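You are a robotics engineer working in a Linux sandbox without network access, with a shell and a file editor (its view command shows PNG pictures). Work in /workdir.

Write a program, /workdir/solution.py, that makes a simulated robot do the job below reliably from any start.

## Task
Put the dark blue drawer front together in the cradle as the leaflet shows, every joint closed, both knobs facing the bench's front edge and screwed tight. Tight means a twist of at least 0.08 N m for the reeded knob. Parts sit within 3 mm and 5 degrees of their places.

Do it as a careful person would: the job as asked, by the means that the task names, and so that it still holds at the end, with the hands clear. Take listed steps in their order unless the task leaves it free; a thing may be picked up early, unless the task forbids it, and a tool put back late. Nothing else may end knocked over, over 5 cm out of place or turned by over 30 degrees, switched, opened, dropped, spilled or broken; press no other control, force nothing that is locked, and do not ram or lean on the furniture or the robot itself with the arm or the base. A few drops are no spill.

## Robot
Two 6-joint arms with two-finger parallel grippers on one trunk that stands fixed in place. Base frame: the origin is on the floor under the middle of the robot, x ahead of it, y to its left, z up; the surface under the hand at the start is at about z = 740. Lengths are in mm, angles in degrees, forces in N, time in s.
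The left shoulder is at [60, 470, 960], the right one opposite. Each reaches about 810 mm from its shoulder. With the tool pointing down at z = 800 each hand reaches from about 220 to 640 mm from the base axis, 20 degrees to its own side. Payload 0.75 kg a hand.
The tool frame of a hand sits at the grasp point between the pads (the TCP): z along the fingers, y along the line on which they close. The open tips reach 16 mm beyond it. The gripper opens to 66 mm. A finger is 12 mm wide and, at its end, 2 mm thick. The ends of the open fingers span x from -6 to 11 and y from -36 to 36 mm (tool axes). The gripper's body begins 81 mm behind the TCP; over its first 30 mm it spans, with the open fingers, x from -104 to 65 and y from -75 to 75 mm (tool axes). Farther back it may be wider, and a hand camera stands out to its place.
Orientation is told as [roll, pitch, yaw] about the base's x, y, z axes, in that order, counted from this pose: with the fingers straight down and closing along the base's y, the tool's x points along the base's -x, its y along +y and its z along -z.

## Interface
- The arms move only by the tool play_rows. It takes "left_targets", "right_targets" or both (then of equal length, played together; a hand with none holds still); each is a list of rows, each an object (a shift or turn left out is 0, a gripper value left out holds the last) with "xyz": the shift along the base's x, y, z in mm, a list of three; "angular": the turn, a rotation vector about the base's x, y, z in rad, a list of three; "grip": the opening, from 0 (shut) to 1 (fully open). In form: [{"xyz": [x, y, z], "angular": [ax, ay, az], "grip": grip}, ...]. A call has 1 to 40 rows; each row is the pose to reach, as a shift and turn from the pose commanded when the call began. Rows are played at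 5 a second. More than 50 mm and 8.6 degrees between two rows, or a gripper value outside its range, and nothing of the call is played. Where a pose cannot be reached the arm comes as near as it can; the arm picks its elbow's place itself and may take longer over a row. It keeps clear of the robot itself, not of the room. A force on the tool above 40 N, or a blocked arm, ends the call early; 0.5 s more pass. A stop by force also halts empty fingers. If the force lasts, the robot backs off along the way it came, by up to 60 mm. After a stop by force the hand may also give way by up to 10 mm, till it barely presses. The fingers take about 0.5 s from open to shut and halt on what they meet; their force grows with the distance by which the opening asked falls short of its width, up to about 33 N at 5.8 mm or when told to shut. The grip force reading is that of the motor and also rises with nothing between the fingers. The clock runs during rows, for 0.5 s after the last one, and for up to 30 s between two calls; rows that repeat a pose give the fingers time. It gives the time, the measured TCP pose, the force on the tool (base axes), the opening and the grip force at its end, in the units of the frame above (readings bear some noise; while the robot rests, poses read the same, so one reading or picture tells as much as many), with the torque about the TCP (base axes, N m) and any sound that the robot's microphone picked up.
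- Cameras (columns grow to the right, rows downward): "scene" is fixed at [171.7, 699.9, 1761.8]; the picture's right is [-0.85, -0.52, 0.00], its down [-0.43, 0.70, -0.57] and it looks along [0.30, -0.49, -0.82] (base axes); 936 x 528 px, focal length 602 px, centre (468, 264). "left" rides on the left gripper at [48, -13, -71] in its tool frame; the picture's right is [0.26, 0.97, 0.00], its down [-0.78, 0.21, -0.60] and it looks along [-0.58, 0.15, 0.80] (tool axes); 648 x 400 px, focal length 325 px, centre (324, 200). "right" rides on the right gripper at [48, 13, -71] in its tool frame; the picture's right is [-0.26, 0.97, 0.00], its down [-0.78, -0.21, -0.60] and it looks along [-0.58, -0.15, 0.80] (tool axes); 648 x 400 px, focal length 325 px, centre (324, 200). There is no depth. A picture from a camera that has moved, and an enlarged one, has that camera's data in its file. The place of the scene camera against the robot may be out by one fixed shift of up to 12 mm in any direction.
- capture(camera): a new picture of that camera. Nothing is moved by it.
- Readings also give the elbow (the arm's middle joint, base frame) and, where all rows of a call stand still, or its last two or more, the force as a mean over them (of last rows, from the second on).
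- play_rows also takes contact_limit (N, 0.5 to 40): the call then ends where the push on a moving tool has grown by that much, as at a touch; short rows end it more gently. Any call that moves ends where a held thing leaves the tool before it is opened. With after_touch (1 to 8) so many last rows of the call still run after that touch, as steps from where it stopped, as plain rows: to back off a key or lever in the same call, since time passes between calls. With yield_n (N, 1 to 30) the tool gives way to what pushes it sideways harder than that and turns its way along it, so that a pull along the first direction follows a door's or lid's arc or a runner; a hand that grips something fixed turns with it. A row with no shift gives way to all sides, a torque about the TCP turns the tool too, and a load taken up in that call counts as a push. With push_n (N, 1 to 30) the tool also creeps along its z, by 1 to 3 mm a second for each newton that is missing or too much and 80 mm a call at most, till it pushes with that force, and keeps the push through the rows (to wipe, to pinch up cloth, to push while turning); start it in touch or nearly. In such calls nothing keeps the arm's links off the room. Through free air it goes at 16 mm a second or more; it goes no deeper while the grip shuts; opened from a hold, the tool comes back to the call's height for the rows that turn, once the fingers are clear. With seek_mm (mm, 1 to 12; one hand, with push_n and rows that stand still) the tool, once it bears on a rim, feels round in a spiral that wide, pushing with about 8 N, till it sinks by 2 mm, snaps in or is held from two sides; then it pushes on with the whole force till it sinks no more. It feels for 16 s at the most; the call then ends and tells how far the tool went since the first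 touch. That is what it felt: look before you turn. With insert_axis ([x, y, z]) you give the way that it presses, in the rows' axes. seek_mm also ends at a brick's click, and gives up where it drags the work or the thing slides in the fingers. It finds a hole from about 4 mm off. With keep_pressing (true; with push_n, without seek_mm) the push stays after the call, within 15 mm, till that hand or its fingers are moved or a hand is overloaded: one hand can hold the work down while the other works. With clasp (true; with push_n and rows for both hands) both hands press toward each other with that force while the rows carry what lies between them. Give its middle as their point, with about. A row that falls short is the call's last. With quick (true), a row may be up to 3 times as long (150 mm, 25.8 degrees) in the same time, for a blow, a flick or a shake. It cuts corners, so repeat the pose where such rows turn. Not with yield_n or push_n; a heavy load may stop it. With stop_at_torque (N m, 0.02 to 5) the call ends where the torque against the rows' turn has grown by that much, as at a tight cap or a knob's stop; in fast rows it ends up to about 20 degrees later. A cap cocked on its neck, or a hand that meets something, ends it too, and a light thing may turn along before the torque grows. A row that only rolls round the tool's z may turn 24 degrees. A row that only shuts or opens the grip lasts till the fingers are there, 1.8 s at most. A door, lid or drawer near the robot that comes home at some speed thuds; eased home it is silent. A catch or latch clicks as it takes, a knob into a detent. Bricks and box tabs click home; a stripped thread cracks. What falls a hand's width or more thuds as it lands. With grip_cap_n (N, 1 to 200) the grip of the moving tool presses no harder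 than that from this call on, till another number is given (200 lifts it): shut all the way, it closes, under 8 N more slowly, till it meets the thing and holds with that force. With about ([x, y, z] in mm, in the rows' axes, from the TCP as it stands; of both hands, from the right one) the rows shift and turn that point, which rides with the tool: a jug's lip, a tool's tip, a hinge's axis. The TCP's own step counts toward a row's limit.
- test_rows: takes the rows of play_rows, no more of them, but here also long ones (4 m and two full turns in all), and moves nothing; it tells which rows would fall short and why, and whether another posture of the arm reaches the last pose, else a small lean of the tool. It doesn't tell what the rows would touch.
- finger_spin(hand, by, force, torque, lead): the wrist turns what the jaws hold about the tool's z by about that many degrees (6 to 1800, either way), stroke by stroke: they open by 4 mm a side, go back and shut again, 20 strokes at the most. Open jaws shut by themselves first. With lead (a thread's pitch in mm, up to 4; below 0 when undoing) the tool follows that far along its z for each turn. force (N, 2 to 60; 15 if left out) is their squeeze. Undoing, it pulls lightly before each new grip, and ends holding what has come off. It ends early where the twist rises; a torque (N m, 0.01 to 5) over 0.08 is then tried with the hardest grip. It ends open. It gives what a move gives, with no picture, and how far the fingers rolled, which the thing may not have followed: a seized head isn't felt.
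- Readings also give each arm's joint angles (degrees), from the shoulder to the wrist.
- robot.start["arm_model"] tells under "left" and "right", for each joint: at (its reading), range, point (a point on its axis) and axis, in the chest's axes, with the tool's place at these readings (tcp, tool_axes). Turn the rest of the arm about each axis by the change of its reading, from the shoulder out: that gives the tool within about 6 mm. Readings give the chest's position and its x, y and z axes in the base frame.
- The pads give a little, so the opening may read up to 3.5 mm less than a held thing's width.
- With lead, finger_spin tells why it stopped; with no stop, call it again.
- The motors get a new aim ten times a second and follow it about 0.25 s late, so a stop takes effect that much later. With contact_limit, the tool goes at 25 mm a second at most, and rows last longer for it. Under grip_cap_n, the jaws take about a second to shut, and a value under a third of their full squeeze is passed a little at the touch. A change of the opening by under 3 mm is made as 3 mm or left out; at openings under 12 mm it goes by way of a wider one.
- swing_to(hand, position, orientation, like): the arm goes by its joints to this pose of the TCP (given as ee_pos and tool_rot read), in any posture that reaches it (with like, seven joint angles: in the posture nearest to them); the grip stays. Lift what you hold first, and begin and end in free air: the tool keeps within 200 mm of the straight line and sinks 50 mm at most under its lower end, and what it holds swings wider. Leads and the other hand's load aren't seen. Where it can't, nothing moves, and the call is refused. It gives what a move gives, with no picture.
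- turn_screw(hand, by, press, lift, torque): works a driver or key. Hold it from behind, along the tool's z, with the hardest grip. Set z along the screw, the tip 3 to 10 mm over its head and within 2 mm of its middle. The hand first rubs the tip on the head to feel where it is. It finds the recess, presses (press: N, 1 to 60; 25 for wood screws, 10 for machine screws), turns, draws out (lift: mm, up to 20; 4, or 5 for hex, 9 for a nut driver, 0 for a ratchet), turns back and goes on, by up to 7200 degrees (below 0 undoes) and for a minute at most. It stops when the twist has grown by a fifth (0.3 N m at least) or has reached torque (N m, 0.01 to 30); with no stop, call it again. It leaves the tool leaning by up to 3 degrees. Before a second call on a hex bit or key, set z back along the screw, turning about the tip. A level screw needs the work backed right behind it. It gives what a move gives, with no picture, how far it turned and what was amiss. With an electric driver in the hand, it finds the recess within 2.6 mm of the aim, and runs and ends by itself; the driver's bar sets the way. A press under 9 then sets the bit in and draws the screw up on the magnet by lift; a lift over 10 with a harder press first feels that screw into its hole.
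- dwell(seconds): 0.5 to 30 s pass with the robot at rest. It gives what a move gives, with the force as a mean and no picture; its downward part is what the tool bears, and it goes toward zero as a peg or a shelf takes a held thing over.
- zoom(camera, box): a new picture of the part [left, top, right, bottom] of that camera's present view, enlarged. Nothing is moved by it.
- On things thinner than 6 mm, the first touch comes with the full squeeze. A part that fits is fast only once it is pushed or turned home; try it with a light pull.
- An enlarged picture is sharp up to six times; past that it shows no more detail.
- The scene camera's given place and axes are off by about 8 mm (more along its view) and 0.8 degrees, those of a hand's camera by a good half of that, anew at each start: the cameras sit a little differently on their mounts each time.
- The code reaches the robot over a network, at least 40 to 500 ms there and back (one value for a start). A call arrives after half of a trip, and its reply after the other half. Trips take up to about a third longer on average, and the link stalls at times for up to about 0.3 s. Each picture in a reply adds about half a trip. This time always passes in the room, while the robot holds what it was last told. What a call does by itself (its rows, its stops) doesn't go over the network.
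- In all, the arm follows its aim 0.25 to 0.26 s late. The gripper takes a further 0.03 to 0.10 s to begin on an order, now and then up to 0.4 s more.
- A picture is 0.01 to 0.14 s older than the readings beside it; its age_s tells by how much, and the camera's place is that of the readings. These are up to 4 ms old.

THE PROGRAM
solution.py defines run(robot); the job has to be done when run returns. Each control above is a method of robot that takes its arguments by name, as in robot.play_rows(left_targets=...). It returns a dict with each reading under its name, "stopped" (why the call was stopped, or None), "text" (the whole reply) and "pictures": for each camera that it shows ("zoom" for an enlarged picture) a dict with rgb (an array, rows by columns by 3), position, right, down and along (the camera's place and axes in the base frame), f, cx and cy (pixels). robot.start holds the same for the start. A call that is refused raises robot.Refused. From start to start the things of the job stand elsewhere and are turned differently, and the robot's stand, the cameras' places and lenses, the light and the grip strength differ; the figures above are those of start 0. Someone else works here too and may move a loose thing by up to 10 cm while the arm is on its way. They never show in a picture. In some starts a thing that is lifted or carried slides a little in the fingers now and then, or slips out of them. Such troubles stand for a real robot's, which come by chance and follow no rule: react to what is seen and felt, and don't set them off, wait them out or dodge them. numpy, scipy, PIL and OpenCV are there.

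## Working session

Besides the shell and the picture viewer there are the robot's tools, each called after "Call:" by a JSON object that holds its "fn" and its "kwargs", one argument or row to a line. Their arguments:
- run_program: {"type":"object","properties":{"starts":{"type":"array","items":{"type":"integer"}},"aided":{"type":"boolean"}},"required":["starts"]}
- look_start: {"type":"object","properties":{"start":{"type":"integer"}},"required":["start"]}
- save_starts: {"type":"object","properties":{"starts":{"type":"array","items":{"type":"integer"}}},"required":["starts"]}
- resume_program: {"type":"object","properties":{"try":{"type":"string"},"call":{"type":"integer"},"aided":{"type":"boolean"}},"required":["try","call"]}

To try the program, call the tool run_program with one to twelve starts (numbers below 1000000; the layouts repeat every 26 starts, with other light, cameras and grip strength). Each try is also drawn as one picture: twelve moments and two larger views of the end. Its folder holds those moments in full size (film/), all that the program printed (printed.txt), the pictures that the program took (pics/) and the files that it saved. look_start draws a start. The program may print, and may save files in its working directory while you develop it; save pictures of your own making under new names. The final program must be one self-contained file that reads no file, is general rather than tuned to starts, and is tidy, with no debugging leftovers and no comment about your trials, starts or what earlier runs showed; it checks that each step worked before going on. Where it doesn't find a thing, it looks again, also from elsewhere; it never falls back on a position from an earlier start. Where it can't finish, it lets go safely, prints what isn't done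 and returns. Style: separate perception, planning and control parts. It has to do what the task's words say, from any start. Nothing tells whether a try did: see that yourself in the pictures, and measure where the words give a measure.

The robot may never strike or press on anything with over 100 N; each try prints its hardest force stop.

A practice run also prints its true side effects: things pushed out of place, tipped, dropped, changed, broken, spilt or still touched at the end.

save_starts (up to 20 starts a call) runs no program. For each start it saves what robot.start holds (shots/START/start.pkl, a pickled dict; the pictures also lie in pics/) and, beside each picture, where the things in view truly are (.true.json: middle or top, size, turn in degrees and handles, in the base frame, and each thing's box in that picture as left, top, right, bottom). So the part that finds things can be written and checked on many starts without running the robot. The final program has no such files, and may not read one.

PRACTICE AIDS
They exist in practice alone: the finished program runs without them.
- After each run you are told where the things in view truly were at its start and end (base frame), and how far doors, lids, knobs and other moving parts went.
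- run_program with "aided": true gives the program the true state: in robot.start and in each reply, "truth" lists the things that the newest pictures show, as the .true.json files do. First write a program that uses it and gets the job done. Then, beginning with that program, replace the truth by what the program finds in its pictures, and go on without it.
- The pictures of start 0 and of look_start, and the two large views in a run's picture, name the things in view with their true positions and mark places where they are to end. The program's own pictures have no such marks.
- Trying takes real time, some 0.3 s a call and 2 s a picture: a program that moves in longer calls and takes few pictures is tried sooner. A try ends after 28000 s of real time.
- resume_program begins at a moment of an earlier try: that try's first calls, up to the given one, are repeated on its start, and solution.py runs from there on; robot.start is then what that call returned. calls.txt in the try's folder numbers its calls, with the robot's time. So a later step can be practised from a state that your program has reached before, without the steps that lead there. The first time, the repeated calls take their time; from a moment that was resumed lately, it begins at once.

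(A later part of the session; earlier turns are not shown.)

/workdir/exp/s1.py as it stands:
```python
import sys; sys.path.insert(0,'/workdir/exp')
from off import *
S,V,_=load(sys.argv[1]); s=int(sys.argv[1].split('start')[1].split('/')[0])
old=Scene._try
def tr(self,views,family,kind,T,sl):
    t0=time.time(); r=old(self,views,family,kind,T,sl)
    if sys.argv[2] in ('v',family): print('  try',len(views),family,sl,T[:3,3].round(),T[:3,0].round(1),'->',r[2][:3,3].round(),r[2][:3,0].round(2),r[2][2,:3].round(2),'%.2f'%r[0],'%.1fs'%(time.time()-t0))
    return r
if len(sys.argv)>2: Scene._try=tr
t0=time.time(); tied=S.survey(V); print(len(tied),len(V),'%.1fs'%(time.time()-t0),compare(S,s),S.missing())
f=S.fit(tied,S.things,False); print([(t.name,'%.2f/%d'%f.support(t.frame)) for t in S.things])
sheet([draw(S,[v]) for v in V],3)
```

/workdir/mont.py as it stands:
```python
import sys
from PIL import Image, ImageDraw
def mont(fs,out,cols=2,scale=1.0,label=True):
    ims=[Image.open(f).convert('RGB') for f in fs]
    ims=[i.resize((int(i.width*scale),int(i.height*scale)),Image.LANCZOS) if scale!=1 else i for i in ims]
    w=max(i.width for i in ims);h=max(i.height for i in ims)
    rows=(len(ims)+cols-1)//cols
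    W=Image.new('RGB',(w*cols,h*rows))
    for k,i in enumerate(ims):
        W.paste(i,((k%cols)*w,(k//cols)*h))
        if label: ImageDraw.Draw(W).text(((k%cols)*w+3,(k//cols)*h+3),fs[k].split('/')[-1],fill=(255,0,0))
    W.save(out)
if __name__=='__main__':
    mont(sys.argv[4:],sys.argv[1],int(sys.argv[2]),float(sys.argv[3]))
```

```bash
cd /workdir && cat dev/e_search.py dev/b_parts.py
```

```text
# ======================================================================================
# Perception: finding things anywhere on the bench
# ======================================================================================


def silhouette(picture, camera, placed):
    """A mask of the pixels that some (pose, shape) pairs cover."""
    mask = np.zeros(picture.size[::-1], np.uint8)
    for T, shape in placed:
        for solid in shape.solids:
            points = apply(inverse(camera) @ T, solid.points)
            a, b = points[solid.edges[:, 0]], points[solid.edges[:, 1]]
            cut = (a[:, 2] < 20) != (b[:, 2] < 20)
            share = (20 - a[cut, 2:]) / (b[cut, 2:] - a[cut, 2:])
            points = np.vstack([points[points[:, 2] >= 20], a[cut] + share * (b[cut] - a[cut])])
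            if len(points) > 2:
                pixels = np.clip(picture.pixels(np.eye(4), points)[0], -30000, 30000).astype(np.int32)
                cv2.fillConvexPoly(mask, cv2.convexHull(pixels), 1)
    return mask


class BenchMap:
    """Some pictures laid over the bench: at a chosen height, where it shows paint, wood, brass or paper."""

    CELL = 3.0
    XS, YS = np.arange(BENCH_FRONT - 30, 830, CELL), np.arange(-780, 820, CELL)

    def __init__(self, sights):
        """Each sight is a picture, its camera's pose and the mask of what hides the bench in it."""
        self.layers, self.maps = [], {}
        grid = self._grid(BENCH_Z)[15::6, ::6]
        for picture, camera, hidden in sights:
            free = 1 - cv2.dilate(hidden, np.ones((7, 7), np.uint8))
            pixels, depth = picture.pixels(camera, grid)
            pixels = pixels[picture.shows(pixels) & (depth > 0)].astype(int)
            pixels = pixels[free[pixels[:, 1], pixels[:, 0]] > 0]
            if len(pixels) > 5:
                colours = self._colours(picture.channels, picture.channels[pixels[:, 1], pixels[:, 0]])
                self.layers.append((picture, camera, colours * free[..., None]))

    @staticmethod
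    def _colours(channels, samples):
        """The bench's colour is that of the brighter samples. Paper is cooler, and may make up most of them."""
        def tint(values):
            return values[..., 1:] / (values[..., :1] + 0.02)

        bright = samples[samples[:, 0] >= np.median(samples[:, 0])]
        bench, tints = np.median(bright, axis=0), tint(channels)
        light, (warmth, green) = channels[..., 0] / bench[0], np.moveaxis(tints - tint(bench), -1, 0)
        paint = np.clip((-warmth - 0.1) / 0.1, 0, 1) * (light < 0.8) * (green < 0.15)
        wood = np.clip((warmth - 0.12) / 0.1, 0, 1) * (light > 0.35)
        brass = np.clip((warmth - 0.55) / 0.2, 0, 1) * (light > 0.1)
        paper = np.clip((np.percentile(tint(bright)[:, 0], 75) - tints[..., 0]) / 0.07, 0, 1)
        layers = paint, wood * (1 - brass), np.maximum(brass, 0.6 * wood), paper, np.ones_like(light)
        return np.dstack(layers).astype(np.float32)

    def _grid(self, height):
        xs, ys = np.meshgrid(self.XS, self.YS, indexing="ij")
        return np.stack([xs, ys, np.full(xs.shape, height)], -1)

    def at(self, height):
        """Maps of the four colours from -1 (not there) through 0 (unseen) to 1."""
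        if height not in self.maps:
            grid, total = self._grid(height), 0
            for picture, camera, colours in self.layers:
                pixels, depth = picture.pixels(camera, grid)
                steepness = (camera[2, 3] - height) / np.linalg.norm(grid - camera[:3, 3], axis=-1)
                weight = (depth > 0) * np.maximum(steepness, 0) ** 4 * np.minimum(picture.f / np.abs(depth), 1)
                seen = cv2.remap(colours, pixels.astype(np.float32), None, cv2.INTER_LINEAR)
                total = total + weight[..., None] * seen
            total = total + np.zeros((*grid.shape[:2], 5))
            self.maps[height] = ((2 * total[..., :4] - total[..., 4:]) / (total[..., 4:] + 0.003)).astype(np.float32)
        return self.maps[height]

    def bare(self, footprints):
        """Where the bench was seen with nothing on it or near, or nothing but things with these outlines."""
        colour, known = self.at(BENCH_Z + 10)[..., :3].max(-1), np.zeros((len(self.XS), len(self.YS)), np.uint8)
        for points in footprints:
            cv2.fillConvexPoly(known, cv2.convexHull(self.cells(points)[:, ::-1].astype(np.int32)), 1)
        near = cv2.dilate(known, np.ones((15, 15), np.uint8)) > 0
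        empty = (colour < -0.3) | (near & (colour < 0.3)) | (known > 0)
        return cv2.erode(empty.astype(np.uint8), np.ones((5, 5), np.uint8))

    @classmethod
    def cells(cls, points):
        return ((points[:, :2] - (cls.XS[0], cls.YS[0])) / cls.CELL).astype(int)

    def leaflet(self):
        """The pose of the leaflet's lower edge at which its sheet covers the most paper; None if too little shows."""
        def marks(places):
            turn, scores = places[:, 2:] * DEG, 0
            points = np.dstack([places[:, :1] + np.cos(turn) * x - np.sin(turn) * y,
                                places[:, 1:2] + np.sin(turn) * x + np.cos(turn) * y, 0 * turn + z + BENCH_Z])
            for picture, camera, colours in self.layers:
                pixels, depth = picture.pixels(camera, points.astype(np.float32))
                paper = cv2.blur(colours[..., 3] - 0.35 * colours[..., 4], (7, 7))
                seen = cv2.remap(paper, pixels.astype(np.float32), None, cv2.INTER_LINEAR)
                scores = scores + (seen * (depth > 0)) @ weights
            return scores

        grid = np.array(list(itertools.product([0], np.arange(-250, 251, 25) * 1.0, np.arange(-37, 335, 24.7))))
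        inside = (np.abs(grid[:, 1]) < SHEET[0] / 2) & (np.abs(grid[:, 2] - SHEET[1] / 2) < SHEET[1] / 2)
        (x, y, z), weights = SHEET_LEAN @ grid.T, np.where(inside, 1, -1) / inside.sum()
        places = np.array(list(itertools.product(range(480, 860, 30), range(-690, 700, 45), range(-30, 31, 12))), float)
        for scale in (1, 0.5, 0.25, 0.12):
            best = places[np.argsort(-marks(places))[:4]]
            places = np.vstack([place + scale * np.array([15, 22, 6]) * (np.indices((3, 3, 3)).reshape(3, -1).T - 1)
                                for place in best])
        scores = marks(places)
        x, y, turn = places[scores.argmax()]
        return pose(rot_z(turn * DEG) @ SHEET_LEAN, (x, y, BENCH_Z)) if scores.max() > 0.35 else None

    def match(self, pattern, count):
        """The best few (score, pose) pairs of a pattern."""
        values = self.at(pattern.height)[..., pattern.colour]
        rows, columns = np.nonzero(cv2.erode(values, np.ones((3, 3))) > 0.3)
        if not len(rows):
            return []
        border = pattern.reach // 2
        top, left = max(rows.min() - border, 0), max(columns.min() - border, 0)
        values = values[top:rows.max() + border + 1, left:columns.max() + border + 1]
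        scores = np.array([cv2.filter2D(values, -1, kernel, borderType=cv2.BORDER_CONSTANT)
                           for kernel in pattern.kernels])
        best, turn, found = scores.max(0), scores.argmax(0), []
        for _ in range(count):
            i, j = np.unravel_index(best.argmax(), best.shape)
            place = pose(rot_z(pattern.turns[turn[i, j]]), (self.XS[top + i], self.YS[left + j], BENCH_Z))
            found.append((best[i, j], place @ pattern.rest))
            cv2.circle(best, (int(j), int(i)), int(pattern.apart / self.CELL), -1.0, -1)
        return found


class Pattern:
    """What a thing shows from above when it rests in some way: patches of its colour, and a rim without."""

    def __init__(self, kind, attitude, lift, height, colour, patches, turns, apart, least=0.4):
        self.kind, self.colour, self.apart, self.least = kind, colour, apart, least
        self.rest, self.height, self.turns = pose(attitude, lift * EZ), BENCH_Z + height, np.array(turns) * DEG
        radius = max(np.hypot(abs(x) + a / 2 + 12, abs(y) + b / 2 + 12) for x, y, a, b in patches)
        self.reach = int(radius / BenchMap.CELL)
        ticks = np.arange(-self.reach, self.reach + 1) * BenchMap.CELL
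        xs, ys = np.meshgrid(ticks, ticks, indexing="ij")
        self.kernels = [self._kernel(xs * np.cos(t) + ys * np.sin(t), ys * np.cos(t) - xs * np.sin(t), patches)
                        for t in self.turns]

    @staticmethod
    def _kernel(xs, ys, patches):
        def area(x, y, a, b):
            cover = (np.clip((a / 2 - np.abs(xs - x)) / BenchMap.CELL + 0.5, 0, 1)
                     * np.clip((b / 2 - np.abs(ys - y)) / BenchMap.CELL + 0.5, 0, 1))
            return cover / cover.sum()

        kernel = 0
        for x, y, a, b in patches:
            rim = sum(area(x + s * (a / 2 + 6), y, 8, b) + area(x, y + s * (b / 2 + 6), a, 8) for s in (-1, 1))
            kernel = kernel + (area(x, y, a - 2, b - 2) / 2 - rim / 8) / len(patches)
        return kernel.astype(np.float32)


PATTERNS = {
    "cradle": [Pattern(CRADLE, np.eye(3), 0, 34, 1,
                       [(0, s * 190, 60, 20) for s in (-1, 1)]
                       + [(t * 20.5, s * 125, 20, 70) for s in (-1, 1) for t in (-1, 1)],
                       range(-40, 41, 2), 100, 0.15)],
    "rail": [Pattern(RAIL, np.eye(3), 22.5, 45, 0, [(0, 0, 20, 360)], range(-90, 90, 2), 25),
             Pattern(RAIL, FACE_UP, 10, 20, 0, [(0, 0, 45, 360)], range(-90, 90, 2), 40)],
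    "panel": [Pattern(PANEL, FACE_UP, 10, 14, 0, [(0, 0, 118, 130)], range(-90, 90, 4), 80)],
    "upright": [Pattern(MUNTIN, FACE_UP, 10, 20, 0, [(0, 0, 100, 45)], range(-90, 90, 5), 40),
                Pattern(MUNTIN, rot_x(np.pi / 2), 22.5, 45, 0, [(0, 0, 20, 100)], range(-90, 90, 5), 25)],
    "knob": [Pattern(KNOB, FACE_UP, 0, 20, 2, [(0, 0, 26, 26)], (0, 45), 25)],
}


def tumbled(kind, T):
    """The poses in which a part that has fallen would show from above much as it does at T."""
    def on_bench(there):
        return shifted(there, (BENCH_Z - apply(there, kind.shape.points)[:, 2].min()) * EZ)

    if kind is KNOB:
        attitudes = [FACE_UP, FACE_DOWN] + [rot_z(turn * DEG) @ TOPPLED for turn in range(0, 360, 30)]
        return [on_bench(pose(R, apply(T, -16 * EX) + 16 * R[:, 0])) for R in attitudes]
    level = np.flatnonzero(np.abs(T[2, :3]) < 0.5)
    spans = np.ptp(kind.shape.points, axis=0)[level[::-1]]
    rises = sorted(itertools.product((0, -20, 20, -40, 40), repeat=2), key=np.linalg.norm)[1:]
    leans = np.arcsin(np.clip(rises / spans, -0.8, 0.8)) @ np.eye(3)[level]
    return [on_bench(T @ pose(rotation(lean))) for lean in leans] + [shifted(T, lift * EZ) for lift in (20, 40, 57)]

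# ======================================================================================
# Models: what things look like
# ======================================================================================

PAINT, WOOD, PLY, BENCH, BRASS, STEEL, ROBOT, GREEN, UNKNOWN = range(9)


def contrast_table():
    """Weights of the relative change in brightness, warmth and green on passing from one material to another."""
    table = np.zeros((9, 9, 3))
    pairs = {(PAINT, BENCH): (0.37, 0.58, 0.1), (PAINT, PLY): (0.38, 0.71, 0.14), (PAINT, WOOD): (0.2, 1.0, 0.22),
             (PAINT, BRASS): (0.06, 0.72, 0.64), (PAINT, STEEL): (0.36, 1.23, 0.35), (PAINT, GREEN): (0.33, 0.46, 0.81),
             (PAINT, ROBOT): (0.16, 2.07, 0.37), (PAINT, UNKNOWN): (0.27, 0.84, 0.42),
             (WOOD, BENCH): (-0.08, -1.82, -1.1), (WOOD, PLY): (0.13, -2.09, 0.36), (PLY, BENCH): (-0.67, -3.47, -2.05),
             (BRASS, BENCH): (-0.04, -0.97, 0), (BRASS, PLY): (0, -1.0, 0), (STEEL, PLY): (0.4, 1.0, 0),
             (ROBOT, BENCH): (0.5, 0, 0), (ROBOT, PLY): (0.5, 0.1, 0), (ROBOT, WOOD): (0.41, 1.23, 0.27),
             (ROBOT, BRASS): (-0.04, 1.59, -1.22), (ROBOT, UNKNOWN): (0.5, 0, 0)}
    for (a, b), weights in pairs.items():
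        table[a, b], table[b, a] = weights, -np.array(weights)
    return table


CONTRAST = contrast_table()


# ======================================================================================
# Models: the parts. Their axes are those of the finished front: x to its back, y to the left, z up.
# ======================================================================================

BENCH_Z, BENCH_FRONT = 740.0, 270.0
PLATE, RAIL_HEIGHT, UPRIGHT_HEIGHT, TENON, GROOVE = 12.0, 45.0, 100.0, 20.0, 10.0
STILE_Y, PANEL_Y, STUD, THREAD, PITCH, KNOB_WIDTH = 157.5, 78.75, 12.0, 5.0, 0.8, 30.0
HALF_TURN_X, HALF_TURN_Y, HALF_TURN_Z = (pose(np.diag(2 * axis - 1)) for axis in np.eye(3))
FACE_UP, FACE_DOWN, TOPPLED = rot_y(np.pi / 2), rot_y(-np.pi / 2), rot_y(13 * DEG)


class Kind:
    """A kind of thing: its shape, its mass in kg, the turns that leave it the same and the attitudes it can rest in."""

    def __init__(self, name, solids, mass=0.0, symmetries=(), rests=(FACE_UP,)):
        self.name, self.shape, self.mass, self.rests = name, Shape(solids), mass, rests
        self.symmetries = [np.eye(4), *symmetries]
        self.blocks = [(s.centre, np.ptp(s.points, axis=0) / 2) for s in solids]
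        self.probes = np.vstack([surface_points(*block) for block in self.blocks])


def surface_points(centre, half, spacing=24):
    """Points all over a box."""
    ticks = [np.linspace(-h, h, int(2 * h / spacing) + 2) for h in half]
    grid = np.array(list(itertools.product(*ticks)))
    return centre + grid[(np.abs(grid) >= half - 1e-9).any(1)]


def upright(name, low, high, symmetries):
    """A stile or muntin whose tenons reach from y = low to high. A stile's groove is on its +y side."""
    tenons = [box((7.8, high - low, TENON + 4), (0, (low + high) / 2, s * 58), WOOD, 1.2) for s in (-1, 1)]
    body = box((20, 45, UPRIGHT_HEIGHT), material=PAINT, bevel=1.2)
    return Kind(name, [body] + tenons, 0.055, symmetries, (FACE_UP, FACE_DOWN))


def cradle_solids():
    solids = [box((80, 410, PLATE), (0, 0, PLATE / 2), PLY, 1.8)]
    for s in (-1, 1):
        solids.append(box((60.5, 19.6, 26), (0, s * 190.4, 21), WOOD, 1.8))
        solids += [box((20, 70, 26), (t * 20.5, s * 125, 21), WOOD, 1.8) for t in (-1, 1)]
    return solids


RAIL = Kind("rail", [box((20, 360, RAIL_HEIGHT), material=PAINT, bevel=1.2)], 0.17, [HALF_TURN_Z],
            (FACE_UP, FACE_DOWN, np.eye(3), rot_x(np.pi)))
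STILE = upright("stile", -15.5, 12.5, [HALF_TURN_Y])
MUNTIN = upright("muntin", -12.5, 12.5, [HALF_TURN_X, HALF_TURN_Y, HALF_TURN_Z])
PANEL = Kind("panel", [box((8, 130, 118), material=PAINT, bevel=1.1), turned([(2.5, 4), (2.5, 4 + STUD)], STEEL, 12)],
             0.075, [HALF_TURN_X])
KNOB = Kind("knob", [turned([(6.5, 14.5), (13.5, 16), (15.3, 19), (15.3, 24.8), (12.2, 28.9)], BRASS, rims=(3, 4)),
                     turned([(11, 0), (11, 3), (6.5, 5)], BRASS), turned([(6.5, 5), (6.5, 14.5)], BRASS)],
            0.04, [pose(rot_x(turn * DEG)) for turn in range(30, 360, 30)], (FACE_UP, FACE_UP, TOPPLED, FACE_DOWN))
CRADLE = Kind("cradle", cradle_solids())
SHEET, SHEET_LEAN = np.array([420.0, 297.0]), rot_y(28 * DEG)
LEAFLET = Kind("leaflet", [box((190, *(SHEET + (30, 30))), (79, 0, SHEET[1] / 2))])
BENCH_TOP = Shape([box((700, 1900, 30), (BENCH_FRONT + 365, 0, BENCH_Z - 15), BENCH),
                   box((15, 1900, 30), (BENCH_FRONT + 7.5, 0, BENCH_Z - 15), GREEN)], 0)


# ======================================================================================
# Models: the robot's body
# ======================================================================================


def finger_shape(side):
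    """A finger in tool axes, shut. Only its blade is exact."""
    def section(back, thickness):
        return [(x, side * y, 16 - back) for x in (-1.5 - 0.35 * back, 8.5 + 0.211 * back)
                for y in (0.095 * back, thickness)]

    blade = section(0, 1.26) + section(44.1, 19.43) + section(64, 25.36)
    bulge = [(16.8 + 10.65 * np.cos(a), side * y, -50.1 + 10.65 * np.sin(a))
             for a in np.arange(-90, 60, 20) * DEG for y in (6.3 - np.sin(a), 25.1)]
    bulge += [(x, side * y, -35.7) for x in (0, 19) for y in (4.9, 22.1)] + [(0, side * 25.1, -60.8)]
    return Shape([Solid(blade, ROBOT), Solid(bulge, ROBOT), box((40, 35, 28), (0, side * 24.5, -67), ROBOT)], 1)


def finger_probes(side):
    """Points on the outline of a finger."""
    return np.array([(x, side * y, 16 - back) for back in (0, 8, 18, 30, 44, 58, 70)
                     for x in (-1.5 - 0.37 * back, 3.5, 8.5 + (0.22 if back < 50 else 0.3) * back)
                     for y in (0.095 * back, min(2 + 0.41 * back, 30))])


def hand_spheres(hand):
    """Rows of centre (tool axes) and radius that cover a hand behind its fingers."""
    y = 13 * SIDE[hand]
    return np.array([(0, k * 27, -88, 24) for k in range(-2, 3)]
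                    + [(0, 0, z, 42) for z in (-125, -155, -185)]
                    + [(-84, 0, -110, 29), (-52, 0, -120, 24), (54, y, -79, 15), (34, y, -88, 11)], float)


FINGERS = {side: finger_shape(side) for side in (-1, 1)}
FINGER_PROBES = {side: finger_probes(side) for side in (-1, 1)}
HAND_SPHERES = {hand: hand_spheres(hand) for hand in SIDE}
HAND_BODY = Shape([box((46, 156, 30), (0, 0, -93), ROBOT), box((76, 96, 140), (0, 0, -165), ROBOT),
                   box((84, 52, 62), (-72, 0, -113), ROBOT), box((46, 50, 18), (44, 0, -89), ROBOT)], 0)
FOREARM_BODY = Shape([box((90, 104, 400), (0, 0, 130), ROBOT)], 0)
UPPER_ARM_BODY = Shape([box((110, 100, 400), (-30, 0, 140), ROBOT)], 0)
PLATFORM = (np.array([-80, 0, 415.0]), np.array([255, 700, 415.0]))
ROBOT_BASE = Shape([box(2 * PLATFORM[1], PLATFORM[0], ROBOT)]
                   + [box((170, 170, 180), shoulder(hand) - 50 * EZ, ROBOT) for hand in SIDE], 0)
```

```bash
cd /workdir && python3 mont.py /tmp/m.png 2 1 runs/033_start191/look0561.jpg runs/033_start191/look0588.jpg runs/033_start191/look0606.jpg runs/033_start191/look0624.jpg; python3 exp/s1.py runs/033_start191/survey0585.pkl knob | cut -c1-200 | sort -k1,1 | awk '{print}' | tail -60
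```

```text
  try 8 knob 1 [344. 821. 751.] [ 0.8  0.5 -0.2] -> [346. 815. 751.] [ 0.82  0.52 -0.22] [-0.22  0.    0.98] 0.17 0.1s
  try 8 knob 1 [346. 813. 751.] [ 1.   0.  -0.2] -> [342. 818. 750.] [ 0.93 -0.3  -0.23] [-0.23 -0.    0.97] 0.11 0.1s
  try 8 knob 1 [440. 792. 751.] [-1.   0.  -0.2] -> [445. 795. 751.] [-0.97  0.1  -0.22] [-0.22  0.    0.98] 0.26 0.1s
  try 8 knob 1 [442. 784. 751.] [-0.8 -0.5 -0.2] -> [444. 793. 751.] [-0.98 -0.01 -0.21] [-0.21  0.    0.98] 0.27 0.1s
  try 8 knob 1 [442. 800. 751.] [-0.8  0.5 -0.2] -> [447. 797. 750.] [-0.93  0.27 -0.23] [-0.23  0.    0.97] 0.28 0.1s
  try 8 knob 1 [448. 778. 751.] [-0.5 -0.8 -0.2] -> [449. 768. 749.] [-0.63 -0.75 -0.22] [-0.22 -0.    0.98] 0.29 0.1s
  try 8 knob 1 [448. 806. 751.] [-0.5  0.8 -0.2] -> [449. 812. 751.] [-0.32  0.92 -0.23] [-0.23 -0.    0.97] 0.34 0.1s
  try 8 knob 1 [456. 776. 751.] [-0.  -1.  -0.2] -> [455. 764. 749.] [-0.09 -0.97 -0.22] [-0.22 -0.    0.98] 0.22 0.1s
  try 8 knob 1 [456. 792. 740.] [ 0.  0. -1.] -> [452. 798. 740.] [ 0.    0.01 -1.  ] [-1.    0.01  0.  ] 0.28 0.1s
  try 8 knob 1 [456. 792. 769.] [0. 0. 1.] -> [451. 799. 769.] [-0. -0.  1.] [ 1.  0. -0.] 0.33 0.1s
  try 8 knob 1 [456. 808. 751.] [ 0.   1.  -0.2] -> [458. 812. 751.] [ 0.04  0.97 -0.23] [-0.23 -0.    0.97] 0.29 0.1s
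  try 8 knob 1 [464. 778. 751.] [ 0.5 -0.8 -0.2] -> [463. 774. 750.] [ 0.77 -0.6  -0.22] [-0.22 -0.    0.98] 0.29 0.1s
  try 8 knob 1 [464. 806. 751.] [ 0.5  0.8 -0.2] -> [467. 798. 750.] [ 0.39  0.89 -0.23] [-0.23  0.    0.97] 0.20 0.1s
  try 8 knob 1 [470. 784. 751.] [ 0.8 -0.5 -0.2] -> [474. 789. 752.] [ 0.97 -0.09 -0.22] [-0.22  0.    0.98] 0.37 0.1s
  try 8 knob 1 [470. 800. 751.] [ 0.8  0.5 -0.2] -> [472. 793. 750.] [ 0.93  0.29 -0.23] [-0.23 -0.    0.97] 0.34 0.1s
  try 8 knob 1 [472. 792. 751.] [ 1.   0.  -0.2] -> [472. 793. 751.] [ 0.95  0.21 -0.23] [-0.23  0.    0.97] 0.40 0.1s
  try 8 knob 5 [ 392. -153.  751.] [-1.   0.  -0.2] -> [ 393. -157.  758.] [-0.97 -0.02 -0.23] [-0.23  0.04  0.97] 0.41 0.1s
  try 8 knob 5 [ 394. -145.  751.] [-0.8  0.5 -0.2] -> [ 398. -149.  756.] [-0.89  0.45 -0.06] [-0.06 -0.03  1.  ] 0.57 0.1s
  try 8 knob 5 [ 394. -161.  751.] [-0.8 -0.5 -0.2] -> [ 393. -159.  756.] [-1.   -0.04 -0.08] [-0.08 -0.02  1.  ] 0.43 0.1s
  try 8 knob 5 [ 400. -139.  751.] [-0.5  0.8 -0.2] -> [ 404. -143.  754.] [-0.28  0.89 -0.36] [-0.36 -0.    0.93] 0.38 0.1s
  try 8 knob 5 [ 400. -167.  751.] [-0.5 -0.8 -0.2] -> [ 397. -162.  744.] [-0.62 -0.79 -0.02] [-0.02 -0.01  1.  ] 0.34 0.1s
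  try 8 knob 5 [ 408. -137.  751.] [ 0.   1.  -0.2] -> [ 407. -143.  750.] [-0.16  0.86 -0.48] [-0.48  0.02  0.88] 0.48 0.1s
  try 8 knob 5 [ 408. -153.  740.] [ 0.  0. -1.] -> [ 411. -154.  741.] [ 0.06  0.07 -1.  ] [-1.    0.07  0.05] 0.31 0.1s
  try 8 knob 5 [ 408. -153.  769.] [0. 0. 1.] -> [ 411. -152.  774.] [0.08 0.02 1.  ] [ 1.   -0.03  0.08] 0.50 0.1s
  try 8 knob 5 [ 408. -169.  751.] [-0.  -1.  -0.2] -> [ 411. -173.  751.] [ 0.2  -0.98  0.03] [ 0.03 -0.02  1.  ] 0.38 0.1s
  try 8 knob 5 [ 416. -139.  751.] [ 0.5  0.8 -0.2] -> [ 419. -139.  743.] [ 0.15  0.99 -0.09] [-0.09 -0.01  1.  ] 0.40 0.1s
  try 8 knob 5 [ 416. -167.  751.] [ 0.5 -0.8 -0.2] -> [ 421. -166.  752.] [ 0.72 -0.67 -0.18] [-0.18 -0.02  0.98] 0.55 0.1s
  try 8 knob 5 [ 422. -145.  751.] [ 0.8  0.5 -0.2] -> [ 421. -153.  754.] [ 0.78  0.58 -0.21] [-0.21  0.04  0.98] 0.30 0.1s
  try 8 knob 5 [ 422. -161.  751.] [ 0.8 -0.5 -0.2] -> [ 421. -166.  752.] [ 0.74 -0.65 -0.18] [-0.18 -0.04  0.98] 0.51 0.1s
  try 8 knob 5 [ 424. -153.  751.] [ 1.   0.  -0.2] -> [ 425. -161.  753.] [ 0.87 -0.48  0.1 ] [0.1  0.05 0.99] 0.46 0.1s
  try 8 knob 5 [314. 813. 751.] [-1.   0.  -0.2] -> [319. 823. 746.] [-0.95 -0.29 -0.09] [-0.09 -0.01  1.  ] 0.15 0.1s
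  try 8 knob 5 [316. 805. 751.] [-0.8 -0.5 -0.2] -> [317. 805. 747.] [-0.63 -0.74 -0.22] [-0.22  0.04  0.97] 0.10 0.1s
  try 8 knob 5 [316. 821. 751.] [-0.8  0.5 -0.2] -> [321. 822. 750.] [-0.81  0.58 -0.11] [-0.11  0.    0.99] 0.12 0.1s
  try 8 knob 5 [322. 799. 751.] [-0.5 -0.8 -0.2] -> [323. 795. 744.] [-0.3  -0.92 -0.25] [-0.25  0.01  0.97] 0.14 0.1s
  try 8 knob 5 [322. 827. 751.] [-0.5  0.8 -0.2] -> [323. 832. 736.] [-0.26  0.93 -0.28] [-0.28 -0.01  0.96] 0.26 0.1s
  try 8 knob 5 [330. 797. 751.] [-0.  -1.  -0.2] -> [326. 810. 750.] [-0.21 -0.94 -0.26] [-0.26 -0.03  0.97] 0.29 0.1s
  try 8 knob 5 [330. 813. 740.] [ 0.  0. -1.] -> [332. 812. 729.] [ 0.05 -0.12 -0.99] [-0.99 -0.12  0.05] 0.21 0.1s
  try 8 knob 5 [330. 813. 769.] [0. 0. 1.] -> [326. 818. 755.] [-0.03  0.13  0.99] [ 0.99 -0.13 -0.04] 0.46 0.1s
  try 8 knob 5 [330. 829. 751.] [ 0.   1.  -0.2] -> [332. 828. 742.] [ 0.19  0.98 -0.06] [-0.06  0.01  1.  ] 0.21 0.1s
  try 8 knob 5 [338. 799. 751.] [ 0.5 -0.8 -0.2] -> [341. 788. 753.] [ 0.69 -0.7  -0.18] [-0.18  0.01  0.98] 0.12 0.1s
  try 8 knob 5 [338. 827. 751.] [ 0.5  0.8 -0.2] -> [338. 825. 744.] [ 0.49  0.85 -0.18] [-0.18  0.    0.98] 0.14 0.1s
  try 8 knob 5 [344. 805. 751.] [ 0.8 -0.5 -0.2] -> [342. 816. 751.] [ 0.88 -0.34 -0.33] [-0.33  0.02  0.94] 0.13 0.1s
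  try 8 knob 5 [344. 821. 751.] [ 0.8  0.5 -0.2] -> [346. 820. 746.] [ 0.87  0.38 -0.31] [-0.31 -0.01  0.95] 0.12 0.1s
  try 8 knob 5 [346. 813. 751.] [ 1.   0.  -0.2] -> [343. 815. 745.] [ 0.99  0.09 -0.1 ] [-0.1  -0.04  0.99] 0.17 0.1s
  try 8 knob 5 [440. 792. 751.] [-1.   0.  -0.2] -> [435. 795. 747.] [-0.97 -0.17 -0.16] [-0.16  0.05  0.99] 0.24 0.1s
  try 8 knob 5 [442. 784. 751.] [-0.8 -0.5 -0.2] -> [442. 780. 754.] [-0.8  -0.54 -0.27] [-0.27  0.01  0.96] 0.13 0.1s
  try 8 knob 5 [442. 800. 751.] [-0.8  0.5 -0.2] -> [445. 804. 746.] [-0.74  0.57 -0.35] [-0.35 -0.02  0.94] 0.24 0.1s
  try 8 knob 5 [448. 778. 751.] [-0.5 -0.8 -0.2] -> [450. 774. 745.] [-0.63 -0.75 -0.22] [-0.22 -0.03  0.97] 0.30 0.1s
  try 8 knob 5 [448. 806. 751.] [-0.5  0.8 -0.2] -> [459. 801. 748.] [-0.72  0.6  -0.35] [-0.35 -0.02  0.94] 0.26 0.1s
  try 8 knob 5 [456. 776. 751.] [-0.  -1.  -0.2] -> [459. 767. 747.] [-0.06 -0.96 -0.27] [-0.27 -0.03  0.96] 0.24 0.1s
  try 8 knob 5 [456. 792. 740.] [ 0.  0. -1.] -> [464. 796. 742.] [ 0.08  0.05 -1.  ] [-1.    0.05  0.08] 0.27 0.1s
  try 8 knob 5 [456. 792. 769.] [0. 0. 1.] -> [455. 793. 773.] [-0.   -0.01  1.  ] [ 1.    0.01 -0.  ] 0.13 0.1s
  try 8 knob 5 [456. 808. 751.] [ 0.   1.  -0.2] -> [454. 805. 752.] [-0.11  0.93 -0.34] [-0.34  0.01  0.94] 0.28 0.1s
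  try 8 knob 5 [464. 778. 751.] [ 0.5 -0.8 -0.2] -> [471. 768. 743.] [ 0.5  -0.83 -0.24] [-0.24 -0.    0.97] 0.04 0.1s
  try 8 knob 5 [464. 806. 751.] [ 0.5  0.8 -0.2] -> [464. 804. 747.] [ 0.42  0.88 -0.21] [-0.21  0.    0.98] 0.17 0.1s
  try 8 knob 5 [470. 784. 751.] [ 0.8 -0.5 -0.2] -> [471. 782. 757.] [ 0.98  0.04 -0.19] [-0.19  0.05  0.98] 0.29 0.1s
  try 8 knob 5 [470. 800. 751.] [ 0.8  0.5 -0.2] -> [476. 793. 751.] [ 0.63  0.74 -0.22] [-0.22  0.02  0.98] 0.16 0.1s
  try 8 knob 5 [472. 792. 751.] [ 1.   0.  -0.2] -> [470. 787. 755.] [ 0.99 -0.01 -0.12] [-0.12 -0.01  0.99] 0.29 0.1s
8 8 10.2s ra/ra[ 80 -22 158] ra/ra[ 80 -22  13] pa/ra[  74 -101   84] up/ra[ 80 -21  86] up/ra[ 80 136  84] up/pa[-105   85   88] kn/ra[61 56 84] pa/ra[74 57 84] cradle [475.6 141.8] -0.1 kn/pa[ 11  -
[('rail 12', '1.00/75'), ('rail 19', '1.00/27'), ('panel 26', '1.00/4'), ('upright 37', '0.00/0'), ('upright 44', '1.00/13'), ('upright 51', '1.00/5'), ('knob 57', '0.97/37'), ('panel 60', '0.00/0'), 
```

View /tmp/m.png

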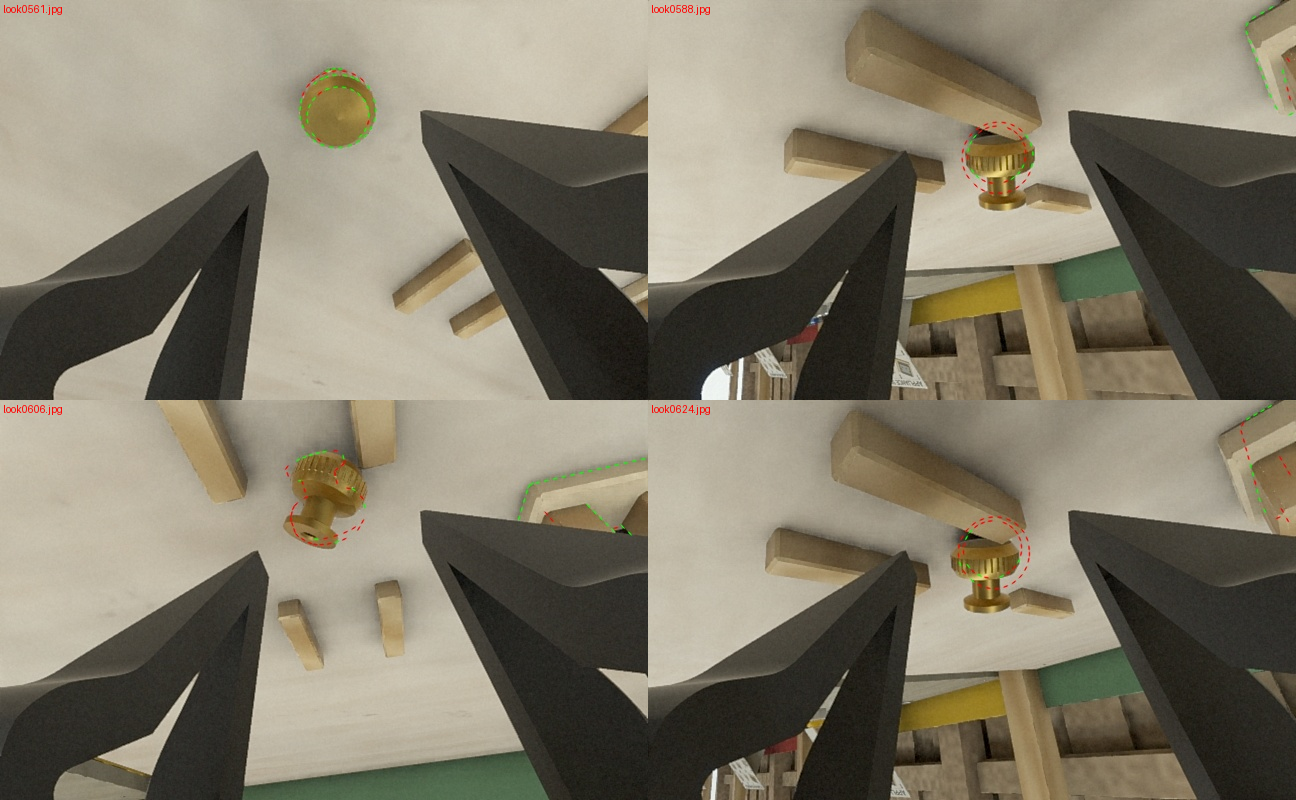

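```bash
cd /workdir && sed -n '/^\[276/,$p' runs/033_start199/log.txt | cut -c1-260 | head -90; ls runs/033_start199 | grep -E "look0(28|29|3).*jpg"; sed -n '283,330p' runs/033_start199/calls.txt | cut -c1-150
```

```text
[276 450] checkpoint
[276 450] PICK panel 16 right w5 at[-23.  -0.  -2.] z[0.9 0.  0.5] x[ 0.5  0.  -0.9] cost 2.8 q [33. 49. 61. -8. 52. 23.] left panel
[278 459]     look panel 16 d0.4/0.2 0/0 60/61   
[280 461]     look panel 16 d0.5/0.1 0/0 67/67   
[285 467]     look panel 16 d0.9/0.6 0/0 51/51   
[285 467]   held w5 at[-23.  -0.  -2.] z[ 0.9 -0.   0.5] x[ 0.5 -0.  -0.9] width 3.6
[285 467] PASS panel 16 w8 at[ 0.  5. 47.] z[ 0.  -0.3 -0.9] x[ 0.  -0.9  0.3] cost 1.7 [372.4 -17.7 954.9]
[287 475]     look panel 16 d0.2/0.1 0/0 52/53   
[292 492]     look panel 16 d0.5/0.4 0/1 57/59   
[295 494]     look panel 16 d3.3/16.8 4/4 17/87 29/105 30/71 60/75 27/92 17/94 24/104 49/76 29/92 12/75 23/99 2/47 13/96 10/83 29/111   
[301 506] SETBACK Lost("the panel isn't where it should be") ['fill', 'deliver', 'pass_on', 'close_on']
[302 507] checkpoint
[302 507] PASS panel 16 w8 at[ 0.  5. 47.] z[ 0.  -0.3 -0.9] x[ 0.  -0.9  0.3] cost 1.6 [366.   58.4 931. ]
[306 524]     look panel 16 d0.0/0.0 0/0 3/67 27/61 11/74 19/113 2/46 2/60 3/72 11/25 5/56 3/46 5/67 16/36 12/71 3/68 26/73 LOST  
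[306 524] SETBACK Lost("the panel isn't where it should be") ['deliver', 'pass_on', 'find', 'expect']
[307 526] checkpoint
[307 526] PASS panel 16 w8 at[ 0.  5. 47.] z[ 0.  -0.3 -0.9] x[ 0.  -0.9  0.3] cost 1.8 [ 368.3   81.1 1003.3]
[309 531]     look panel 16 d6.5/24.7 2/14 0/68 27/55 2/53 64/110 6/64 8/79 9/133 12/25 4/70 3/51 5/67 4/40 2/65 2/70 25/96   
[313 540]     look panel 16 d12.1/12.0 0/3 73/126 41/72 64/95 42/45 75/94 43/46 74/93 32/85 44/103 30/103 32/72 12/111 20/103 10/136 42/71   
[316 544]     look panel 16 d1.0/0.9 24/30 60/77 73/98 63/101   
[322 554] SETBACK Lost("the panel isn't where it should be") ['deliver', 'pass_on', 'close_on']
[323 555] checkpoint
[323 555] SETBACK Setback('there is no room to lay the panel down') ['deliver', 'move_aside']
[324 560] checkpoint
[324 560] SETBACK Setback('there is no room to lay the panel down') ['deliver', 'move_aside']
[325 565] checkpoint
[325 565] SETBACK Setback('there is no room to lay the panel down') ['deliver', 'move_aside']
[326 570] SETBACK Setback('there is no room to lay the panel down') []
[330 588] END Not done: left panel, top rail, left knob, right knob
look0280.jpg
look0285.jpg
look0287.jpg
look0292.jpg
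look0295.jpg
look0306.jpg
look0309.jpg
look0313.jpg
look0316.jpg
283 465.1 s play_rows
284 467.1 s play_rows
285 467.3 s capture
286 474.9 s play_rows
287 475.1 s capture
288 482.9 s play_rows
289 489.7 s play_rows
290 491.5 s play_rows
291 491.8 s capture
292 492.1 s capture
293 493.9 s play_rows
294 494.2 s capture
295 494.6 s capture
296 498.7 s play_rows
297 499.7 s play_rows
298 500.8 s play_rows
299 502.1 s play_rows
300 503.5 s play_rows
301 505.7 s play_rows
302 506.9 s play_rows
303 513.4 s play_rows
304 515.7 s play_rows
305 523.7 s play_rows
306 524.0 s capture
307 526.1 s play_rows
308 531.1 s play_rows
309 531.4 s capture
310 538.3 s play_rows
311 539.9 s play_rows
312 540.1 s capture
313 540.5 s capture
314 544.1 s play_rows
315 544.3 s capture
316 544.7 s capture
317 546.7 s play_rows
318 547.7 s play_rows
319 548.7 s play_rows
320 550.1 s play_rows
321 551.6 s play_rows
322 553.9 s play_rows
323 555.0 s play_rows
324 560.0 s play_rows
325 565.2 s play_rows
326 570.1 s play_rows
327 575.0 s play_rows
328 579.8 s play_rows
329 581.4 s play_rows
330 587.5 s play_rows
```

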